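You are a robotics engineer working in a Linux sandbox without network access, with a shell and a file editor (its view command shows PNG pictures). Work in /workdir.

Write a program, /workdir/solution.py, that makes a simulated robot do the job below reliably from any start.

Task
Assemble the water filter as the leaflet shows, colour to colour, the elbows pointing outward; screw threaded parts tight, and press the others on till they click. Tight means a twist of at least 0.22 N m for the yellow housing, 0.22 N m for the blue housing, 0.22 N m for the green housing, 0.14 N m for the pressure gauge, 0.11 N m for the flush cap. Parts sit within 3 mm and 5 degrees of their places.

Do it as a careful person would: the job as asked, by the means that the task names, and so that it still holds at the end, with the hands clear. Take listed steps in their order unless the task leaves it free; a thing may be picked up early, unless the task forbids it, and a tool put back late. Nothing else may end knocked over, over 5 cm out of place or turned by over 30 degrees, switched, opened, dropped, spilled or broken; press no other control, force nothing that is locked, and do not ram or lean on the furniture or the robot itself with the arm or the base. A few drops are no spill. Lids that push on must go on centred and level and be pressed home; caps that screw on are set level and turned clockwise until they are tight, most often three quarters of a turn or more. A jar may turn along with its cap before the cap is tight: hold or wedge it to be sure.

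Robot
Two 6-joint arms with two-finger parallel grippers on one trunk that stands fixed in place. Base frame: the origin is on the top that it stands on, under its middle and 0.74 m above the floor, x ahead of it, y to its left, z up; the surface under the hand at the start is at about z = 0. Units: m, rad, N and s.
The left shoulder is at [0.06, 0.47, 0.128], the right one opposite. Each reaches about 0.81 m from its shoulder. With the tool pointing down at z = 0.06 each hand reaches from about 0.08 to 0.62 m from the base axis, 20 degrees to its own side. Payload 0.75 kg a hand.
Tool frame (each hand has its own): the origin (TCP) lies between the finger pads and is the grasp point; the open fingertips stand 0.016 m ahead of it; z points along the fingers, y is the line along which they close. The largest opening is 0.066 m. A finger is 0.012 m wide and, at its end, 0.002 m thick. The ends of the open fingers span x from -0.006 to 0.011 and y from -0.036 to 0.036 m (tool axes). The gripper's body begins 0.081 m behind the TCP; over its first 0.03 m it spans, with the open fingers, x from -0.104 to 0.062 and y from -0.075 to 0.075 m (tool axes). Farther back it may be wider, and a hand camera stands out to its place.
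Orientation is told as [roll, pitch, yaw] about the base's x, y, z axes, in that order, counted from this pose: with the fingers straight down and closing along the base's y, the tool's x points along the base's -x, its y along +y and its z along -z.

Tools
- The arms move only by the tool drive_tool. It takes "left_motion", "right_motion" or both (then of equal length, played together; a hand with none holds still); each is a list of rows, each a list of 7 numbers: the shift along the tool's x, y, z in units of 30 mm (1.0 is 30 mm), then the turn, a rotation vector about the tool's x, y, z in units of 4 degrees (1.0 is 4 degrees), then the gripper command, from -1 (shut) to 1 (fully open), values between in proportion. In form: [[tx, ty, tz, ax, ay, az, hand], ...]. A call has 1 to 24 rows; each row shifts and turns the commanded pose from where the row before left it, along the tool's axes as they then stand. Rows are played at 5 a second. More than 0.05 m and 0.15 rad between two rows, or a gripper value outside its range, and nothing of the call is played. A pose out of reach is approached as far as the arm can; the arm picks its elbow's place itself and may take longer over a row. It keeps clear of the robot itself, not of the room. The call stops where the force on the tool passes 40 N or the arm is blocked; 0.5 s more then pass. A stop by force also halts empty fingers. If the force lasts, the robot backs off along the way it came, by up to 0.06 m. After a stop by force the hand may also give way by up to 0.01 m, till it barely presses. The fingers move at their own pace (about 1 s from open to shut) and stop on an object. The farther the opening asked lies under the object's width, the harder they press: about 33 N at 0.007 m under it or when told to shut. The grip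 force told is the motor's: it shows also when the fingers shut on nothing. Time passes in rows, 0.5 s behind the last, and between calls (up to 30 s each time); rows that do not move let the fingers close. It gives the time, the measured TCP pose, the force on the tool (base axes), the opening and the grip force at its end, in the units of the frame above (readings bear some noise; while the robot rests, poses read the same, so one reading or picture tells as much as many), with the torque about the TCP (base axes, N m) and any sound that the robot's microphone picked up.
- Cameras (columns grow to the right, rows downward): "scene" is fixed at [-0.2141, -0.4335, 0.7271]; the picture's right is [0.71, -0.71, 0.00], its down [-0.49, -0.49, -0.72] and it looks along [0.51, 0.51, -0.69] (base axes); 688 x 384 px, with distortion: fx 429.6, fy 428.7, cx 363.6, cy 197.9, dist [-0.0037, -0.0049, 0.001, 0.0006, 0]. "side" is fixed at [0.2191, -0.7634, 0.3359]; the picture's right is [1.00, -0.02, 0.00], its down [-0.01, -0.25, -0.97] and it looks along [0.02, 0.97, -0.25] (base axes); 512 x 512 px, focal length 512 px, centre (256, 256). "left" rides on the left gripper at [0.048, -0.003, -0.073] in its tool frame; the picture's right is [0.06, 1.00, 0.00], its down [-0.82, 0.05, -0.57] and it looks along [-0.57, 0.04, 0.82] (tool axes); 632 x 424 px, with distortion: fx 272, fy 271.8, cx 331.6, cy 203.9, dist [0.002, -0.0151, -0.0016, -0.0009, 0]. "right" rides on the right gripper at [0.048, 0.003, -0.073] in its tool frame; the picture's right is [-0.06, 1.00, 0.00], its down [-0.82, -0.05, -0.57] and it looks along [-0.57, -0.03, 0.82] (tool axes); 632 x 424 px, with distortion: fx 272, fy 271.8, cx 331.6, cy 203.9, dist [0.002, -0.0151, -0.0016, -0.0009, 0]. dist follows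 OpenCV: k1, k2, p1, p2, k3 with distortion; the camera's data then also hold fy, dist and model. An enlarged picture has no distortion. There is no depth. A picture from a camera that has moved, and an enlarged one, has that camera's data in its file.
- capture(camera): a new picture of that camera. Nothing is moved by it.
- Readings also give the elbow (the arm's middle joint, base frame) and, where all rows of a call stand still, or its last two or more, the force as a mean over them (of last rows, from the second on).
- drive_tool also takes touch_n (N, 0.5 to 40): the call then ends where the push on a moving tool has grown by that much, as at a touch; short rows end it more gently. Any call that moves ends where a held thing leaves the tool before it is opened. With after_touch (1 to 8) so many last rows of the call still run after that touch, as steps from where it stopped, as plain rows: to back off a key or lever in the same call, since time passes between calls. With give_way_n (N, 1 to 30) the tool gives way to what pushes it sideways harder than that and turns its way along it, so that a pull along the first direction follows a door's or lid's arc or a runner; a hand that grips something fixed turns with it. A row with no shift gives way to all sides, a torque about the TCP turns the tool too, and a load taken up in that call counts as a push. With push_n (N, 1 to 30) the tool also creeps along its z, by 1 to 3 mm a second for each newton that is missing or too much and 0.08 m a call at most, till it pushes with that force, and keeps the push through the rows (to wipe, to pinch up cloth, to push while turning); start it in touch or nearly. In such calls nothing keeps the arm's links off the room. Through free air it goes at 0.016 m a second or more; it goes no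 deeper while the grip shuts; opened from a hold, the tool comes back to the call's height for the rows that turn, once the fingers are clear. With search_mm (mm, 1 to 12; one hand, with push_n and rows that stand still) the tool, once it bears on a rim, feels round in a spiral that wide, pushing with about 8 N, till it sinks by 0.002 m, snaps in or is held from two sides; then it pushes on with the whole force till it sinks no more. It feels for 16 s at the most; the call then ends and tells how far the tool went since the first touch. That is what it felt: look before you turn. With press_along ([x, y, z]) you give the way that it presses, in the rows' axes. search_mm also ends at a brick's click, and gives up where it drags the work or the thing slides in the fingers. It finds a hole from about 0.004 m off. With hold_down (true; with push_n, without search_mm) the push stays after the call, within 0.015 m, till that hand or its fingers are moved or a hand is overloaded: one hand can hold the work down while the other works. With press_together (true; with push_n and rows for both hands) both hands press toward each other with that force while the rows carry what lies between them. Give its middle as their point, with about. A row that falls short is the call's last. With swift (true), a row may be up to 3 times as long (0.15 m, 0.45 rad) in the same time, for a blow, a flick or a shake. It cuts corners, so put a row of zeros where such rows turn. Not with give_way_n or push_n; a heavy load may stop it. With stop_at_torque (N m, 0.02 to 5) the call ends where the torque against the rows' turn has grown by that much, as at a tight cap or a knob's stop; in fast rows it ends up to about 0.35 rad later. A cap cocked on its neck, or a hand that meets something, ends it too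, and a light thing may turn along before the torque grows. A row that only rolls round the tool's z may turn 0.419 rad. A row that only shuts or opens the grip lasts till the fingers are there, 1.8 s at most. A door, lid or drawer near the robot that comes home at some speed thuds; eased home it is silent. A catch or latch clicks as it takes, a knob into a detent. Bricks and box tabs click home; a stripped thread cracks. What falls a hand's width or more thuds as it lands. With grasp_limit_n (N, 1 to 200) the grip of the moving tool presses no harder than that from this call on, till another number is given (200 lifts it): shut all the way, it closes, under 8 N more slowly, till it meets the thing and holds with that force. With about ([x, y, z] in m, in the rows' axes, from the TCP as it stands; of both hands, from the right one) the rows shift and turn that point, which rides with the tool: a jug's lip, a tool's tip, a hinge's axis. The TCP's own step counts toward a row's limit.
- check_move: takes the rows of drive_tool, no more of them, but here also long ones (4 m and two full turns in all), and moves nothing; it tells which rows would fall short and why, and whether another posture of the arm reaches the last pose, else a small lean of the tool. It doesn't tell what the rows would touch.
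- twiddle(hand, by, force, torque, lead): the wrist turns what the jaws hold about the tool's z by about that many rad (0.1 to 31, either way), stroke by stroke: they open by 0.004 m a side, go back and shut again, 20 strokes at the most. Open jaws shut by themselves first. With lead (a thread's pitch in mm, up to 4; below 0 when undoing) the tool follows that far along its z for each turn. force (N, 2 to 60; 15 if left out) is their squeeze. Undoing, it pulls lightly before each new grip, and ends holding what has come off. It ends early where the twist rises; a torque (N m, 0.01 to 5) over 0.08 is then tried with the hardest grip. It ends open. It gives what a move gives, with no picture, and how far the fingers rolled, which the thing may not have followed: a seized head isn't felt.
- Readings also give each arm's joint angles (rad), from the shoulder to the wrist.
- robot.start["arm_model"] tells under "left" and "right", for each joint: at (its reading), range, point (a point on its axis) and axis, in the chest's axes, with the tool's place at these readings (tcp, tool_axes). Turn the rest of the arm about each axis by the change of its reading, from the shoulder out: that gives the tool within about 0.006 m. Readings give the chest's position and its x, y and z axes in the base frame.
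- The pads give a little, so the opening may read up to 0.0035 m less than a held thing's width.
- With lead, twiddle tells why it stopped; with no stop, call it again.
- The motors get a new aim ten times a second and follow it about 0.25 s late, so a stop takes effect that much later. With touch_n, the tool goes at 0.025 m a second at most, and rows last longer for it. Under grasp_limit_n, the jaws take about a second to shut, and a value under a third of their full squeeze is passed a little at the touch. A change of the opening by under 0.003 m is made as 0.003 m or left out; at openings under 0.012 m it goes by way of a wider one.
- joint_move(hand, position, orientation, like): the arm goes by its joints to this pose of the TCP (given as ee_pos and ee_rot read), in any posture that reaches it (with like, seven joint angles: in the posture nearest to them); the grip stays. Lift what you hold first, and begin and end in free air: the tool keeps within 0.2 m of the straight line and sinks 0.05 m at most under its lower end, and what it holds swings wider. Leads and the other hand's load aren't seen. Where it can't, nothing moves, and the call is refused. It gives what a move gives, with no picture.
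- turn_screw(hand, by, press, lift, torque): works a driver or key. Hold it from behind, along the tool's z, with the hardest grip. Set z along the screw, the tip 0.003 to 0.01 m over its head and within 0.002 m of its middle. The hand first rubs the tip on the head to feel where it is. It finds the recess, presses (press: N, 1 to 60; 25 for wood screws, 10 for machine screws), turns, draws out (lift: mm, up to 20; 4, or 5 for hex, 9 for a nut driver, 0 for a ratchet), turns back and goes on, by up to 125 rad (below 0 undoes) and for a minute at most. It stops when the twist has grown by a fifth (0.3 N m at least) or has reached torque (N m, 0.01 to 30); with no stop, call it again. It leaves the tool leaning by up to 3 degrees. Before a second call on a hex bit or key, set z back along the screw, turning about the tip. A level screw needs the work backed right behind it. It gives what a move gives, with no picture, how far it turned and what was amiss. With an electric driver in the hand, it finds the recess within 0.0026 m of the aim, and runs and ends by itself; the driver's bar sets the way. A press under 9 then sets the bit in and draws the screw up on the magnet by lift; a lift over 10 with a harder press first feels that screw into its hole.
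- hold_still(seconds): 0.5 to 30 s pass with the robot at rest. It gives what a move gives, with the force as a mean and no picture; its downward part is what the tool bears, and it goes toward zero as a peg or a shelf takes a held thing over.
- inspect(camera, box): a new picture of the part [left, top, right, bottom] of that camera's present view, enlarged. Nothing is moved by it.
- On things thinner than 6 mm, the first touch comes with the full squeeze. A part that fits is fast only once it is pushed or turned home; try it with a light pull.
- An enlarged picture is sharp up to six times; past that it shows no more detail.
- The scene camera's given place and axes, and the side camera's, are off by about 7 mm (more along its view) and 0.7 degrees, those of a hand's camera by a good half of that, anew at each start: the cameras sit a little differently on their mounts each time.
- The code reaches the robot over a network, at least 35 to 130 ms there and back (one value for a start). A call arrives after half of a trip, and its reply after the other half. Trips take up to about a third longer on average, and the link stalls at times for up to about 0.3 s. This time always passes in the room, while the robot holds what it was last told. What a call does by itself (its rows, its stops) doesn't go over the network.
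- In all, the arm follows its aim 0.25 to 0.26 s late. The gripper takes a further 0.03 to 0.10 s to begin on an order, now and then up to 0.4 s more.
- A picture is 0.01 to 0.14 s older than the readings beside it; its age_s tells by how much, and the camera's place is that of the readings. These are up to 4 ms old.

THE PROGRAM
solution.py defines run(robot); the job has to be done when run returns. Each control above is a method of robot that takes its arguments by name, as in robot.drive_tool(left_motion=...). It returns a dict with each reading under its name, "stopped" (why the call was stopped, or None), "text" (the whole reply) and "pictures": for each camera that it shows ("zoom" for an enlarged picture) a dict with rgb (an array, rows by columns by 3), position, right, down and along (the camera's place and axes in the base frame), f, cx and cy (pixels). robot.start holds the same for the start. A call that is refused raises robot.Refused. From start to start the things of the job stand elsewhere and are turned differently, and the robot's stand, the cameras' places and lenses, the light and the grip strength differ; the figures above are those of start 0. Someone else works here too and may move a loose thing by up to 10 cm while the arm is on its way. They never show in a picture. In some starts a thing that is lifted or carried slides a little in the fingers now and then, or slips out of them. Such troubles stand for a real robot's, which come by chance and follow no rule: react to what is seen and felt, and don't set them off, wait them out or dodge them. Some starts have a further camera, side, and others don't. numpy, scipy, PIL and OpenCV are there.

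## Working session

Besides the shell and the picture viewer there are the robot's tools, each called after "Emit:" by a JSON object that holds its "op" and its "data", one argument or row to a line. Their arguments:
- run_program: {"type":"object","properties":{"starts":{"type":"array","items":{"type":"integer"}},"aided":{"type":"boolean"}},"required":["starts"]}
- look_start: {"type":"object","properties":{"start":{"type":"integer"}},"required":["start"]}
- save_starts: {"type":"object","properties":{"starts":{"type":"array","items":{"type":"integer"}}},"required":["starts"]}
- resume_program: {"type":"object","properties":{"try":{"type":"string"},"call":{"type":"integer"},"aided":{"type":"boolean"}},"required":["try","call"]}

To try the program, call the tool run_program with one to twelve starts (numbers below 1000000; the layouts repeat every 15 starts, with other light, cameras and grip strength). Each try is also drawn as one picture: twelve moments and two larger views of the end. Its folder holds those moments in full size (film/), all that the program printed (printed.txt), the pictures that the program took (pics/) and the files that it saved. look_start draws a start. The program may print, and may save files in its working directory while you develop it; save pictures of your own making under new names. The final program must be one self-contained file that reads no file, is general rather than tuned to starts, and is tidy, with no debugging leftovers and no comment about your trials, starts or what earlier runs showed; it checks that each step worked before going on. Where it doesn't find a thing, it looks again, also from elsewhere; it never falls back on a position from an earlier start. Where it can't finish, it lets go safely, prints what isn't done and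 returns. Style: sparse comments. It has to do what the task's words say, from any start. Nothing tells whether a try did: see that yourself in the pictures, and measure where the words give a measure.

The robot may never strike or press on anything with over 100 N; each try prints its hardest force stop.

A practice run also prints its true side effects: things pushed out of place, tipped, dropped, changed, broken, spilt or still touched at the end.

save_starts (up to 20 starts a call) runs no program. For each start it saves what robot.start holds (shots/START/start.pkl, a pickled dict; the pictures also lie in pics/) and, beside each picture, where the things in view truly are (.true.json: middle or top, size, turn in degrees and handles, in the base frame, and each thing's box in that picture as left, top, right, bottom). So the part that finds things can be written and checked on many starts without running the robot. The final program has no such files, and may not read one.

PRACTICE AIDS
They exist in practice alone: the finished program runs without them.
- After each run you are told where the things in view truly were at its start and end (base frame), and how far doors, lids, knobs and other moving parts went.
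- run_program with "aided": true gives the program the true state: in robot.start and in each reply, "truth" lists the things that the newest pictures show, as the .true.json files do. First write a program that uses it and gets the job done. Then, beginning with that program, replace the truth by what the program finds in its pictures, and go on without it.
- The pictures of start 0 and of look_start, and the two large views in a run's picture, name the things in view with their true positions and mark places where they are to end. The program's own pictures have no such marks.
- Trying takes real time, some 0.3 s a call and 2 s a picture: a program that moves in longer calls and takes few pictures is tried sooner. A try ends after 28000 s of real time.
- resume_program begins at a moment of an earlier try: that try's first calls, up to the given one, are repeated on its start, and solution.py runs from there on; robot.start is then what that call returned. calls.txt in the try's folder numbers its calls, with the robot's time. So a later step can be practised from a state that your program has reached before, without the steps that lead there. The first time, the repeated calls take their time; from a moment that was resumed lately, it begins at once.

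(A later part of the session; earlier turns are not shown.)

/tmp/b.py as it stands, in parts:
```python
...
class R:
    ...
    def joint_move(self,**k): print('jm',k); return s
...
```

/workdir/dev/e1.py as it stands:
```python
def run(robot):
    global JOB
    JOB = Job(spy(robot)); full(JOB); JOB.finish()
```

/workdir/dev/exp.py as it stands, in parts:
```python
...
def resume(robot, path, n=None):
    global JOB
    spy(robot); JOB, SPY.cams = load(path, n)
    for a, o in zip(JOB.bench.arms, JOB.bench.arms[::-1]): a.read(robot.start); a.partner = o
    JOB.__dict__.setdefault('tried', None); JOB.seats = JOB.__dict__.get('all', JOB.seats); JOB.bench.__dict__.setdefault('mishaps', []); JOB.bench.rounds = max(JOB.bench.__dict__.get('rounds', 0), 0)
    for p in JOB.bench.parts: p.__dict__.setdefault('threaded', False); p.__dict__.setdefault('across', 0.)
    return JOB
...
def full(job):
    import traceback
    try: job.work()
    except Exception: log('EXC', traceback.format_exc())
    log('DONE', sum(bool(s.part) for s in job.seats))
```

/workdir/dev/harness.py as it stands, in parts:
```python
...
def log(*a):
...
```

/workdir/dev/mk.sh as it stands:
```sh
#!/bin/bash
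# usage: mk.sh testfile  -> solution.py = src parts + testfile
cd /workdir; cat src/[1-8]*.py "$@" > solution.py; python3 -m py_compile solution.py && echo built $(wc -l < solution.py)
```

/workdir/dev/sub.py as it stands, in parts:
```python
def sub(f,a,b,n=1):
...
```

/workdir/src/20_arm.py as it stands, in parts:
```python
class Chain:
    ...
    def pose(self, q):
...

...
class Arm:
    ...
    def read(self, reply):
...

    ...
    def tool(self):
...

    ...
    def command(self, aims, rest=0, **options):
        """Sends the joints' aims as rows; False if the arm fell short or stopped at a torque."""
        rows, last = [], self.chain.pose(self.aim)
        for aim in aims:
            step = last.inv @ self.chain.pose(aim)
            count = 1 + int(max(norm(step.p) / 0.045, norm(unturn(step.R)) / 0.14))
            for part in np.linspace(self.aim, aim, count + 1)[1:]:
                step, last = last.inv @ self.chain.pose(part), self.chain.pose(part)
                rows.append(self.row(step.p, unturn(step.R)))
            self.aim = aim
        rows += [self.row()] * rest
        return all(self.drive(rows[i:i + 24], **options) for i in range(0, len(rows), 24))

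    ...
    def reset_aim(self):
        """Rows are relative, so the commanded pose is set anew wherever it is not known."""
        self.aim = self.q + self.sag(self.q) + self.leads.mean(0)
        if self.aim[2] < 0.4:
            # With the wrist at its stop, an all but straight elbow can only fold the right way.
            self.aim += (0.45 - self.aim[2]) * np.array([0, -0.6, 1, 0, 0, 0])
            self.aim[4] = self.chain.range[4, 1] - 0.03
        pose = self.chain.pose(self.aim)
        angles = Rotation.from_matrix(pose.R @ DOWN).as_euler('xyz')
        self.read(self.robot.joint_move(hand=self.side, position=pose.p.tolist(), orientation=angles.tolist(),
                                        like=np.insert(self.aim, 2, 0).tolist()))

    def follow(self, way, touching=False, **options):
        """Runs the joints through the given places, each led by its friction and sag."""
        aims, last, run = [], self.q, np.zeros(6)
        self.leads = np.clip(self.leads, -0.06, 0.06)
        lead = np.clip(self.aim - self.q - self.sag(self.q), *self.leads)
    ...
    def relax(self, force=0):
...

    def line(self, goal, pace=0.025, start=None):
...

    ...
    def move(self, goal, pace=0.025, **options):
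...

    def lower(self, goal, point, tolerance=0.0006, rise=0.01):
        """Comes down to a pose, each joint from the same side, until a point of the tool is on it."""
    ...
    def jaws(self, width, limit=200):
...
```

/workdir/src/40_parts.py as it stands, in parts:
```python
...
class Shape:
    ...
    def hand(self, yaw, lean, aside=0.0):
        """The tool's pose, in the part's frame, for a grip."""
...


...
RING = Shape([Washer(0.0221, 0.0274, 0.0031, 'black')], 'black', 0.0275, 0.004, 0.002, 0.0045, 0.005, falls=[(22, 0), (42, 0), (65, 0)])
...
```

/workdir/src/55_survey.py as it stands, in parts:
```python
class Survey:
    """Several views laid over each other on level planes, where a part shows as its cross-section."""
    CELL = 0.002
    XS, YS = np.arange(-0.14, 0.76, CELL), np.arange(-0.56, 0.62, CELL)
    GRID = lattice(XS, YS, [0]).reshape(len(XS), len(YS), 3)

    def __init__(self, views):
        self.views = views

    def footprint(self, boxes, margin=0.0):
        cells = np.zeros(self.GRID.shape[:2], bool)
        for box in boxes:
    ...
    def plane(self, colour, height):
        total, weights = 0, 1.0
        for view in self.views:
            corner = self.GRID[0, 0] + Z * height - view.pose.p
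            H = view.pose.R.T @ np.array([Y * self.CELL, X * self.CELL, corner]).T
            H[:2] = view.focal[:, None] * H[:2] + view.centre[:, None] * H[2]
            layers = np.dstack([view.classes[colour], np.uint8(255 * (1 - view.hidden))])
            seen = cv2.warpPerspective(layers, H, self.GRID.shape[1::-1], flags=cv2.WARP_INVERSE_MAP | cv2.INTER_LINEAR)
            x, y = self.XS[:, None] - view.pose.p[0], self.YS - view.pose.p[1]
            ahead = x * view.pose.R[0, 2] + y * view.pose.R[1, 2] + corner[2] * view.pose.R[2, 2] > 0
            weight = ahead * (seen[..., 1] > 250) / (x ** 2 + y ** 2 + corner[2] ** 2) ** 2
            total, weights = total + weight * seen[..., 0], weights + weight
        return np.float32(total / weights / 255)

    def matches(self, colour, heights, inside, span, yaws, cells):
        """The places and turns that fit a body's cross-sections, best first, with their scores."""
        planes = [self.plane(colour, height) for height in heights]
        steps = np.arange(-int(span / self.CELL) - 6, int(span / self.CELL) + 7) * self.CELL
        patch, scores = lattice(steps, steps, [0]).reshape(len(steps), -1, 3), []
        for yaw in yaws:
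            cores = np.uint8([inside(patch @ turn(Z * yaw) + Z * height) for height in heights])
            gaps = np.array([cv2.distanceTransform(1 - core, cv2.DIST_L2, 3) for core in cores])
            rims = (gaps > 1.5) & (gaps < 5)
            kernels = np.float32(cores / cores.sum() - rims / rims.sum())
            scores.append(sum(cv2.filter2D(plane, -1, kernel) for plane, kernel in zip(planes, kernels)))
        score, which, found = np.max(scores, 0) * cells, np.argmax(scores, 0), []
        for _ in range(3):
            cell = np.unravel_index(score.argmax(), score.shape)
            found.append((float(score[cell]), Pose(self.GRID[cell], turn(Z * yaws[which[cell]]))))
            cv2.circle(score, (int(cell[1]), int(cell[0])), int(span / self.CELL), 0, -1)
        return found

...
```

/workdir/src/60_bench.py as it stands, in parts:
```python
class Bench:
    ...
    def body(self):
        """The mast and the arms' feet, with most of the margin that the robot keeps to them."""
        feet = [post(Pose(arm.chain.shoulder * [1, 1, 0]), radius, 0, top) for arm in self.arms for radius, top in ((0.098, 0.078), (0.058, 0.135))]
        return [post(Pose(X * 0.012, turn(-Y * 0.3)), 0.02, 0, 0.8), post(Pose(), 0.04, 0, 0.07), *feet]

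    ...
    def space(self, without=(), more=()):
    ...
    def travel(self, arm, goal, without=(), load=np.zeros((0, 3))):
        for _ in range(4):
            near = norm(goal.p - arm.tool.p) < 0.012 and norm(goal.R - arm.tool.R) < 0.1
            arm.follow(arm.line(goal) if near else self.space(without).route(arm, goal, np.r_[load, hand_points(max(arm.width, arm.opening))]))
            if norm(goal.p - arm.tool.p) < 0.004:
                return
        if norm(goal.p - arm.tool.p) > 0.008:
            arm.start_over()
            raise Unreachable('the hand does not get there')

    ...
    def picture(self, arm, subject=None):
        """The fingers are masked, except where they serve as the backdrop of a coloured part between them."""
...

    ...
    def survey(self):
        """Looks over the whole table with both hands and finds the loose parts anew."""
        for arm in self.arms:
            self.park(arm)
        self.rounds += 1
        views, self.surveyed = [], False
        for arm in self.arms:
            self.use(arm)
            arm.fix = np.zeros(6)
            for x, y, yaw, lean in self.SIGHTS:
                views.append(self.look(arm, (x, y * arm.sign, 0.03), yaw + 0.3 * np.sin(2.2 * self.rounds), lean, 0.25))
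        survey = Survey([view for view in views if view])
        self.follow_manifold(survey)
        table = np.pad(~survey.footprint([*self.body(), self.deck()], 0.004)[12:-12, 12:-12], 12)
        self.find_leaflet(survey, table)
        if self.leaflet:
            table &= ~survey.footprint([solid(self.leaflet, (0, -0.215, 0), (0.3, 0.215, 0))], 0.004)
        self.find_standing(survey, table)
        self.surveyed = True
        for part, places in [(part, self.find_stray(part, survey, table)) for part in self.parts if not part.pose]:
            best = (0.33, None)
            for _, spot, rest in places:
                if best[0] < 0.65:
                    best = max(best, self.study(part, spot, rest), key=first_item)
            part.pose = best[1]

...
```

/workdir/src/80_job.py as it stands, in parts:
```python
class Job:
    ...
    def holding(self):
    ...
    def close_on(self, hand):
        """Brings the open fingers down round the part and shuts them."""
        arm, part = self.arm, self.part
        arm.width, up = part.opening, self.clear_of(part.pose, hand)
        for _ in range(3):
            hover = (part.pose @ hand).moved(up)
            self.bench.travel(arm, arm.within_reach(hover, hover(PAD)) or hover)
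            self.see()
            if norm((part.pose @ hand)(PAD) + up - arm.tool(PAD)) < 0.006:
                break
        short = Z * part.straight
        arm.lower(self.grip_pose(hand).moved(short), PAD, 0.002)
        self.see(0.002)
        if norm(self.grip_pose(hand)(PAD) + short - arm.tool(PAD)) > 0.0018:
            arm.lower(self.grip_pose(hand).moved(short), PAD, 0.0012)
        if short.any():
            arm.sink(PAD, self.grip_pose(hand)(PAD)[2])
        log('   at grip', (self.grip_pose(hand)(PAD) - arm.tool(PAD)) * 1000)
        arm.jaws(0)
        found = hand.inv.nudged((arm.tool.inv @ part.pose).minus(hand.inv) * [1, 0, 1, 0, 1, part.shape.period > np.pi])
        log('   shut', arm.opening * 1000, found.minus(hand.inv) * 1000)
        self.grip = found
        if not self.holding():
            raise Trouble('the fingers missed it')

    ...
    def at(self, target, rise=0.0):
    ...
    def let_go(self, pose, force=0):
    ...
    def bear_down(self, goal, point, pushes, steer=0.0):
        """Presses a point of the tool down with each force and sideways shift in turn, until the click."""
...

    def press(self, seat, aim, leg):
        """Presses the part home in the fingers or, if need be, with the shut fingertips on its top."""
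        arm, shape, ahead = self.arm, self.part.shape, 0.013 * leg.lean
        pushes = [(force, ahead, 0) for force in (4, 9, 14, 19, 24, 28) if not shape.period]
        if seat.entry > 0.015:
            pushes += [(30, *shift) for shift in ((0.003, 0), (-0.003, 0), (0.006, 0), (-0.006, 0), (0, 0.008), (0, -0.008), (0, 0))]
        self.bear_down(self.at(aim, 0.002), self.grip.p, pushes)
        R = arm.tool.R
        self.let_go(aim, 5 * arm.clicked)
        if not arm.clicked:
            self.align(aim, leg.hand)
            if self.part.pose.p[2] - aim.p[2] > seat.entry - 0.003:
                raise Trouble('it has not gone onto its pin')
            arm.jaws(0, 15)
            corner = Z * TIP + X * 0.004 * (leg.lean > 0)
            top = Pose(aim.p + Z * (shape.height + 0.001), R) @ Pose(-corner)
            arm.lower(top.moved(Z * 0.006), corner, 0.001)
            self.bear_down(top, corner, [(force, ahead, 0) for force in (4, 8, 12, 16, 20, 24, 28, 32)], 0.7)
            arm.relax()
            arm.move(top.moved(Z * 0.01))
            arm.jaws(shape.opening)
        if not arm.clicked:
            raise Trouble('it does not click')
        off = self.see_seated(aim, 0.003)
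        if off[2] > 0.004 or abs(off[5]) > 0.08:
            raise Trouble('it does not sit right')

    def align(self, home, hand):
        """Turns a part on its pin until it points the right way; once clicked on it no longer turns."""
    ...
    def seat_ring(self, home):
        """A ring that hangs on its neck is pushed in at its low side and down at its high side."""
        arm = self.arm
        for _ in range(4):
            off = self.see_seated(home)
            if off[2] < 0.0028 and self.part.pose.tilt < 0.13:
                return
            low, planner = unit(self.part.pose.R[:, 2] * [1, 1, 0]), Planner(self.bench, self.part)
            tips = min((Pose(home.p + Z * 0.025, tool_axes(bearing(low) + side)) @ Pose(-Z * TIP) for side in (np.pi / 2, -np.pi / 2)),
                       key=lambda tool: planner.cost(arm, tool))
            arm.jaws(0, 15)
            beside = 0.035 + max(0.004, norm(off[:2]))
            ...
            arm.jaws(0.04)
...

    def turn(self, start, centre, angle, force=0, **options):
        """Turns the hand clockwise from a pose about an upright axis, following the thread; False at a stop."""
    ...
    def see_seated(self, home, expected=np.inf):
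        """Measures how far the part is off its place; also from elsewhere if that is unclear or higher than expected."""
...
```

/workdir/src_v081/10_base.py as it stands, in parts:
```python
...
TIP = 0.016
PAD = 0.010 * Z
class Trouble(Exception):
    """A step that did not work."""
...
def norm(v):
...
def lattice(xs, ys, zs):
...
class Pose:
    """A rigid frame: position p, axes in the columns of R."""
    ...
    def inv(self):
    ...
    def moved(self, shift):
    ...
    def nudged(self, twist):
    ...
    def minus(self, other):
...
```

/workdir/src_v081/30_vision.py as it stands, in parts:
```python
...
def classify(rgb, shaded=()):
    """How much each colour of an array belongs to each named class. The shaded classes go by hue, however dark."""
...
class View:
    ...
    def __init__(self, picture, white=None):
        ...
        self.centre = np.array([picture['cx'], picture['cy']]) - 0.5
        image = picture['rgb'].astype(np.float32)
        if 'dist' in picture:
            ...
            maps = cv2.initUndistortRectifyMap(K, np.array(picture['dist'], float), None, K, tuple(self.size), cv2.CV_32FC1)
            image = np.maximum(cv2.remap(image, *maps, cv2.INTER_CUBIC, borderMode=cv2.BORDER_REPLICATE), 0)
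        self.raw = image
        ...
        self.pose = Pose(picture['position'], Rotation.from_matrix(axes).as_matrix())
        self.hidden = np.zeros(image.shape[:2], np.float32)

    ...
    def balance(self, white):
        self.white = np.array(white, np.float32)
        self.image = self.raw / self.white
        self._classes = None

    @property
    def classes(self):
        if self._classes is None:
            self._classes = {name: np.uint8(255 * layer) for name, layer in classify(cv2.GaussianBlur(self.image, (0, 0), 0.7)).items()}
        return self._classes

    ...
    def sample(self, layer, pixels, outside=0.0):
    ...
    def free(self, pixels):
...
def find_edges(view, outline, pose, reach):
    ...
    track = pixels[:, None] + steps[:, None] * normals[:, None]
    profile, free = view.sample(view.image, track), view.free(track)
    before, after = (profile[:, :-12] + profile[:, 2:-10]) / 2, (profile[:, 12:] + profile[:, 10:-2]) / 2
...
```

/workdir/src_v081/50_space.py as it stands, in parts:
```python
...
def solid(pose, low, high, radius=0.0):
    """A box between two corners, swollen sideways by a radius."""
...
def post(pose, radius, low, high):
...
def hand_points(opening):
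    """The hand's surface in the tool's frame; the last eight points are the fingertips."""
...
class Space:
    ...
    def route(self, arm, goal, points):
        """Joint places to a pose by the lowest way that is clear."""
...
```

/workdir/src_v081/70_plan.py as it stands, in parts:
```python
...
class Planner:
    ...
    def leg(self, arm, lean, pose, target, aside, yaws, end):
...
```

```bash
cd /workdir/dev && python3 - <<'E'
from sub import sub
sub('80', """        arm.jaws(0)
        found = hand.inv.nudged((arm.tool.inv @ part.pose).minus(hand.inv) * [1, 0, 1, 0, 1, part.shape.period > np.pi])
        log('   shut', arm.opening * 1000, found.minus(hand.inv) * 1000)
        self.grip = found
        if not self.holding():
""", """        self.shut(hand)

    def shut(self, hand, limit=200):
        arm, part = self.arm, self.part
        arm.jaws(0, limit)
        self.grip = hand.inv.nudged((arm.tool.inv @ part.pose).minus(hand.inv) * [1, 0, 1, 0, 1, part.shape.period > np.pi])
        log('   shut', arm.opening * 1000, self.grip.minus(hand.inv) * 1000)
        if not self.holding():
""")
s=open('/workdir/src/80_job.py').read()
a=s.index("    def press(self"); b=s.index("        if not arm.clicked:\n            raise Trouble('it does not click')")
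s=s[:a]+'''    def press_in_fingers(self, seat, aim, leg):
        """A part that does not click is let go, which sets it straight on its pin, and gripped anew."""
        arm = self.arm
        pushes = [(force, 0.013 * leg.lean, 0) for force in (4, 9, 14, 19, 24, 28)]
        if seat.entry > 0.015:
            pushes += [(30, *shift) for shift in ((0.003, 0), (-0.003, 0), (0.006, 0), (-0.006, 0), (0, 0.008), (0, -0.008), (0, 0))]
        for attempt in range(3):
            if attempt:
                self.see_seated(aim)
                arm.lower(self.part.pose @ leg.hand, PAD, 0.001)
                self.shut(leg.hand)
            self.bear_down(self.at(aim, 0.002), self.grip.p, pushes)
            self.let_go(aim, 5 * arm.clicked)
            if arm.clicked:
                return

    def press_on_top(self, seat, aim, leg):
        arm, shape = self.arm, self.part.shape
        self.align(aim, leg.hand)
        if self.part.pose.p[2] - aim.p[2] > seat.entry - 0.003:
            raise Trouble('it has not gone onto its pin')
        arm.jaws(0, 15)
        corner = Z * TIP + X * 0.004 * (leg.lean > 0)
        top = Pose(aim.p + Z * (shape.height + 0.001), (aim @ leg.hand).R) @ Pose(-corner)
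        arm.lower(top.moved(Z * 0.006), corner, 0.001)
        self.bear_down(top, corner, [(force, 0.013 * leg.lean, 0) for force in (4, 8, 12, 16, 20, 24, 28, 32)], 0.7)
        arm.relax()
        arm.move(top.moved(Z * 0.01))
        arm.jaws(shape.opening)

    def press(self, seat, aim, leg):
        """Presses a round part home in the fingers, any other with the shut fingertips on its top."""
        arm = self.arm
        if self.part.shape.period:
            self.let_go(aim)
        else:
            self.press_in_fingers(seat, aim, leg)
        if not arm.clicked:
            self.press_on_top(seat, aim, leg)
'''+s[b:]
open('/workdir/src/80_job.py','w').write(s)
sub('80', """            arm.jaws(0, 15)
            if not self.holding():
                raise Trouble('it is not on its pin')
""", """            self.shut(hand, 15)
""")
# aim reset that is refused
sub('20', """        self.read(self.robot.joint_move(hand=self.side, position=pose.p.tolist(), orientation=angles.tolist(),
                                        like=np.insert(self.aim, 2, 0).tolist()))
""", """        try:
            self.read(self.robot.joint_move(hand=self.side, position=pose.p.tolist(), orientation=angles.tolist(),
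                                            like=np.insert(self.aim, 2, 0).tolist()))
            self.aim_known = True
        except self.robot.Refused:
            self.aim_known = False
""")
sub('20', """        rows, last = [], self.chain.pose(self.aim)
""", """        if not self.aim_known:
            self.reset_aim()
        rows, last = [], self.chain.pose(self.aim)
""")
sub('60', """        return [post(Pose(X * 0.012""", """        feet += [solid(Pose(arm.chain.shoulder * [1, 1, 0]), (-0.22, -0.07, 0), (0, 0.07, 0.078)) for arm in self.arms]
        return [post(Pose(X * 0.012""")
sub('55', "np.arange(-0.14, 0.76, CELL)", "np.arange(-0.11, 0.76, CELL)")
sub('60', "if best[0] < 0.65:", "if best[0] < (0.65 if part.shape is RING else 0.54):")
sub('60', """            arm.follow(arm.line(goal) if near else self.space(without).route(arm, goal, np.r_[load, hand_points(max(arm.width, arm.opening))]))
            if norm(goal.p - arm.tool.p) < 0.004:
                return
""", """            way = arm.line(goal) if near else self.space(without).route(arm, goal, np.r_[load, hand_points(max(arm.width, arm.opening))])
            if not arm.follow(way) and attempt or norm(goal.p - arm.tool.p) < 0.004:
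                break
""")
sub('60', """        for _ in range(4):
            near =""", """        for attempt in range(4):
            near =""")
# memory
sub('30', "image = picture['rgb'].astype(np.float32)", "image = np.ascontiguousarray(picture['rgb'], np.uint8)")
sub('30', "image = np.maximum(cv2.remap(image, *maps, cv2.INTER_CUBIC, borderMode=cv2.BORDER_REPLICATE), 0)", "image = cv2.remap(image, *maps, cv2.INTER_CUBIC, borderMode=cv2.BORDER_REPLICATE)")
sub('30', "np.zeros(image.shape[:2], np.float32)", "np.zeros(image.shape[:2], np.uint8)")
sub('30', """        self.white = np.array(white, np.float32)
        self.image = self.raw / self.white
        self._classes = None
""", """        self.white, self._classes = np.array(white, np.float32), None

    @property
    def image(self):
        return self.raw / self.white
""")
sub('30', """            self._classes = {name: np.uint8(255 * layer) for name, layer in classify(cv2.GaussianBlur(self.image, (0, 0), 0.7)).items()}
""", """            bands = [classify(band) for band in np.array_split(cv2.GaussianBlur(self.image, (0, 0), 0.7), 16)]
            self._classes = {name: np.uint8(255 * np.concatenate([band[name] for band in bands])) for name in bands[0]}
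""")
sub('30', "view.sample(view.image, track), view.free(track)", "view.sample(view.raw, track) / view.white, view.free(track)")
sub('55', "patch, scores = lattice(steps, steps, [0]).reshape(len(steps), -1, 3), []", "patch = lattice(steps, steps, [0]).reshape(len(steps), -1, 3)\n        score, best_yaw, found = np.zeros(cells.shape, np.float32), np.zeros(cells.shape), []")
sub('55', """            scores.append(sum(cv2.filter2D(plane, -1, kernel) for plane, kernel in zip(planes, kernels)))
        score, which, found = np.max(scores, 0) * cells, np.argmax(scores, 0), []
""", """            match = sum(cv2.filter2D(plane, -1, kernel) for plane, kernel in zip(planes, kernels))
            better = cells & (match > score)
            score[better], best_yaw[better] = match[better], yaw
""")
sub('55', "turn(Z * yaws[which[cell]])", "turn(Z * best_yaw[cell])")
sub('55', "np.uint8(255 * (1 - view.hidden))", "255 * (1 - view.hidden)")
E
cd ..; dev/mk.sh dev/harness.py dev/exp.py dev/e1.py; cat dev/t_elbow.py | head -14; ls runs/083_start81/*.pkl | grep -v "/v0\|/v1" | head -30 | tr '\n' ' '; cat runs/083_start80/pics/074_left.json | head -c 700
```

```text
built 1994
import sys, glob, pickle; sys.path.insert(0,'/workdir/dev'); sys.path.insert(0,'/workdir')
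from solution import *
import solution
def lv(d):
    v=View.__new__(View); v.raw=d['raw'].astype(np.float32); v.size=np.array(v.raw.shape[1::-1]); v.focal=d['focal']; v.centre=d['centre']; v.balance(d['white']); v.pose=Pose(d['p'],d['R']); v.hidden=d['hidden'].astype(np.float32); return v
if __name__=='__main__':
    d0=pickle.load(open('/workdir/runs/080_start60/v0950_hand.pkl','rb'))
    tool0=Pose(d0['tp'],d0['tR']); grip=(tool0.inv@Pose(d0['pp'],d0['pR'])).nudged(-np.array([-0.95,-0.37,0.53,5.16,5.34,30.47])/1000)
    for n in (950,952,954):
        d=pickle.load(open('/workdir/runs/080_start60/v%04d_hand.pkl'%n,'rb')); view=lv(d); shape=SHAPES[d['part']]; tool=Pose(d['tp'],d['tR'])
        spreads = np.array([0.003, 0.0007, 0.003, min(0.008, shape.sway), shape.sway, 0.1])
        g=tool@grip
        for axes,nm in ((tool.R,'tool'),):
          for spin in (0,.1,-.1,.2,-.2):
runs/083_start81/state_1026.pkl runs/083_start81/state_106.pkl runs/083_start81/state_1064.pkl runs/083_start81/state_1092.pkl runs/083_start81/state_127.pkl runs/083_start81/state_153.pkl runs/083_start81/state_180.pkl runs/083_start81/state_206.pkl runs/083_start81/state_269.pkl runs/083_start81/state_340.pkl runs/083_start81/state_411.pkl runs/083_start81/state_463.pkl runs/083_start81/state_488.pkl runs/083_start81/state_582.pkl runs/083_start81/state_607.pkl runs/083_start81/state_634.pkl runs/083_start81/state_760.pkl runs/083_start81/state_85.pkl runs/083_start81/state_910.pkl runs/083_start81/study760.pkl {"position": [-0.014, 0.3243, 0.3249], "right": [0.9614, -0.2737, 0.0295], "down": [-0.2445, -0.7998, 0.5482], "along": [-0.1264, -0.5343, -0.8358], "f": 272.0, "cx": 331.6, "cy": 203.9, "fy": 271.8, "dist": [0.002, -0.0151, -0.0016, -0.0009, 0], "model": "radial", "age_s": 0.045}
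```

```bash
cd /workdir && sed -i "s/    log('DONE', sum(bool(s.part) for s in job.seats))/    log('DONE', sum(bool(s.part) for s in job.seats), 'MB', __import__('resource').getrusage(0).ru_maxrss \/\/ 1024)/" dev/exp.py && sed -i "s/a.read(robot.start); a.partner = o/a.__dict__.setdefault('clicked', False); a.aim_known = True; a.read(robot.start); a.partner = o/" dev/exp.py && dev/mk.sh dev/harness.py dev/exp.py dev/e1.py && cp -r src src_v084 && rm -rf runs/0[0-6]*_*/pics runs/07[0-8]*_*/pics
```

```text
built 1994
```

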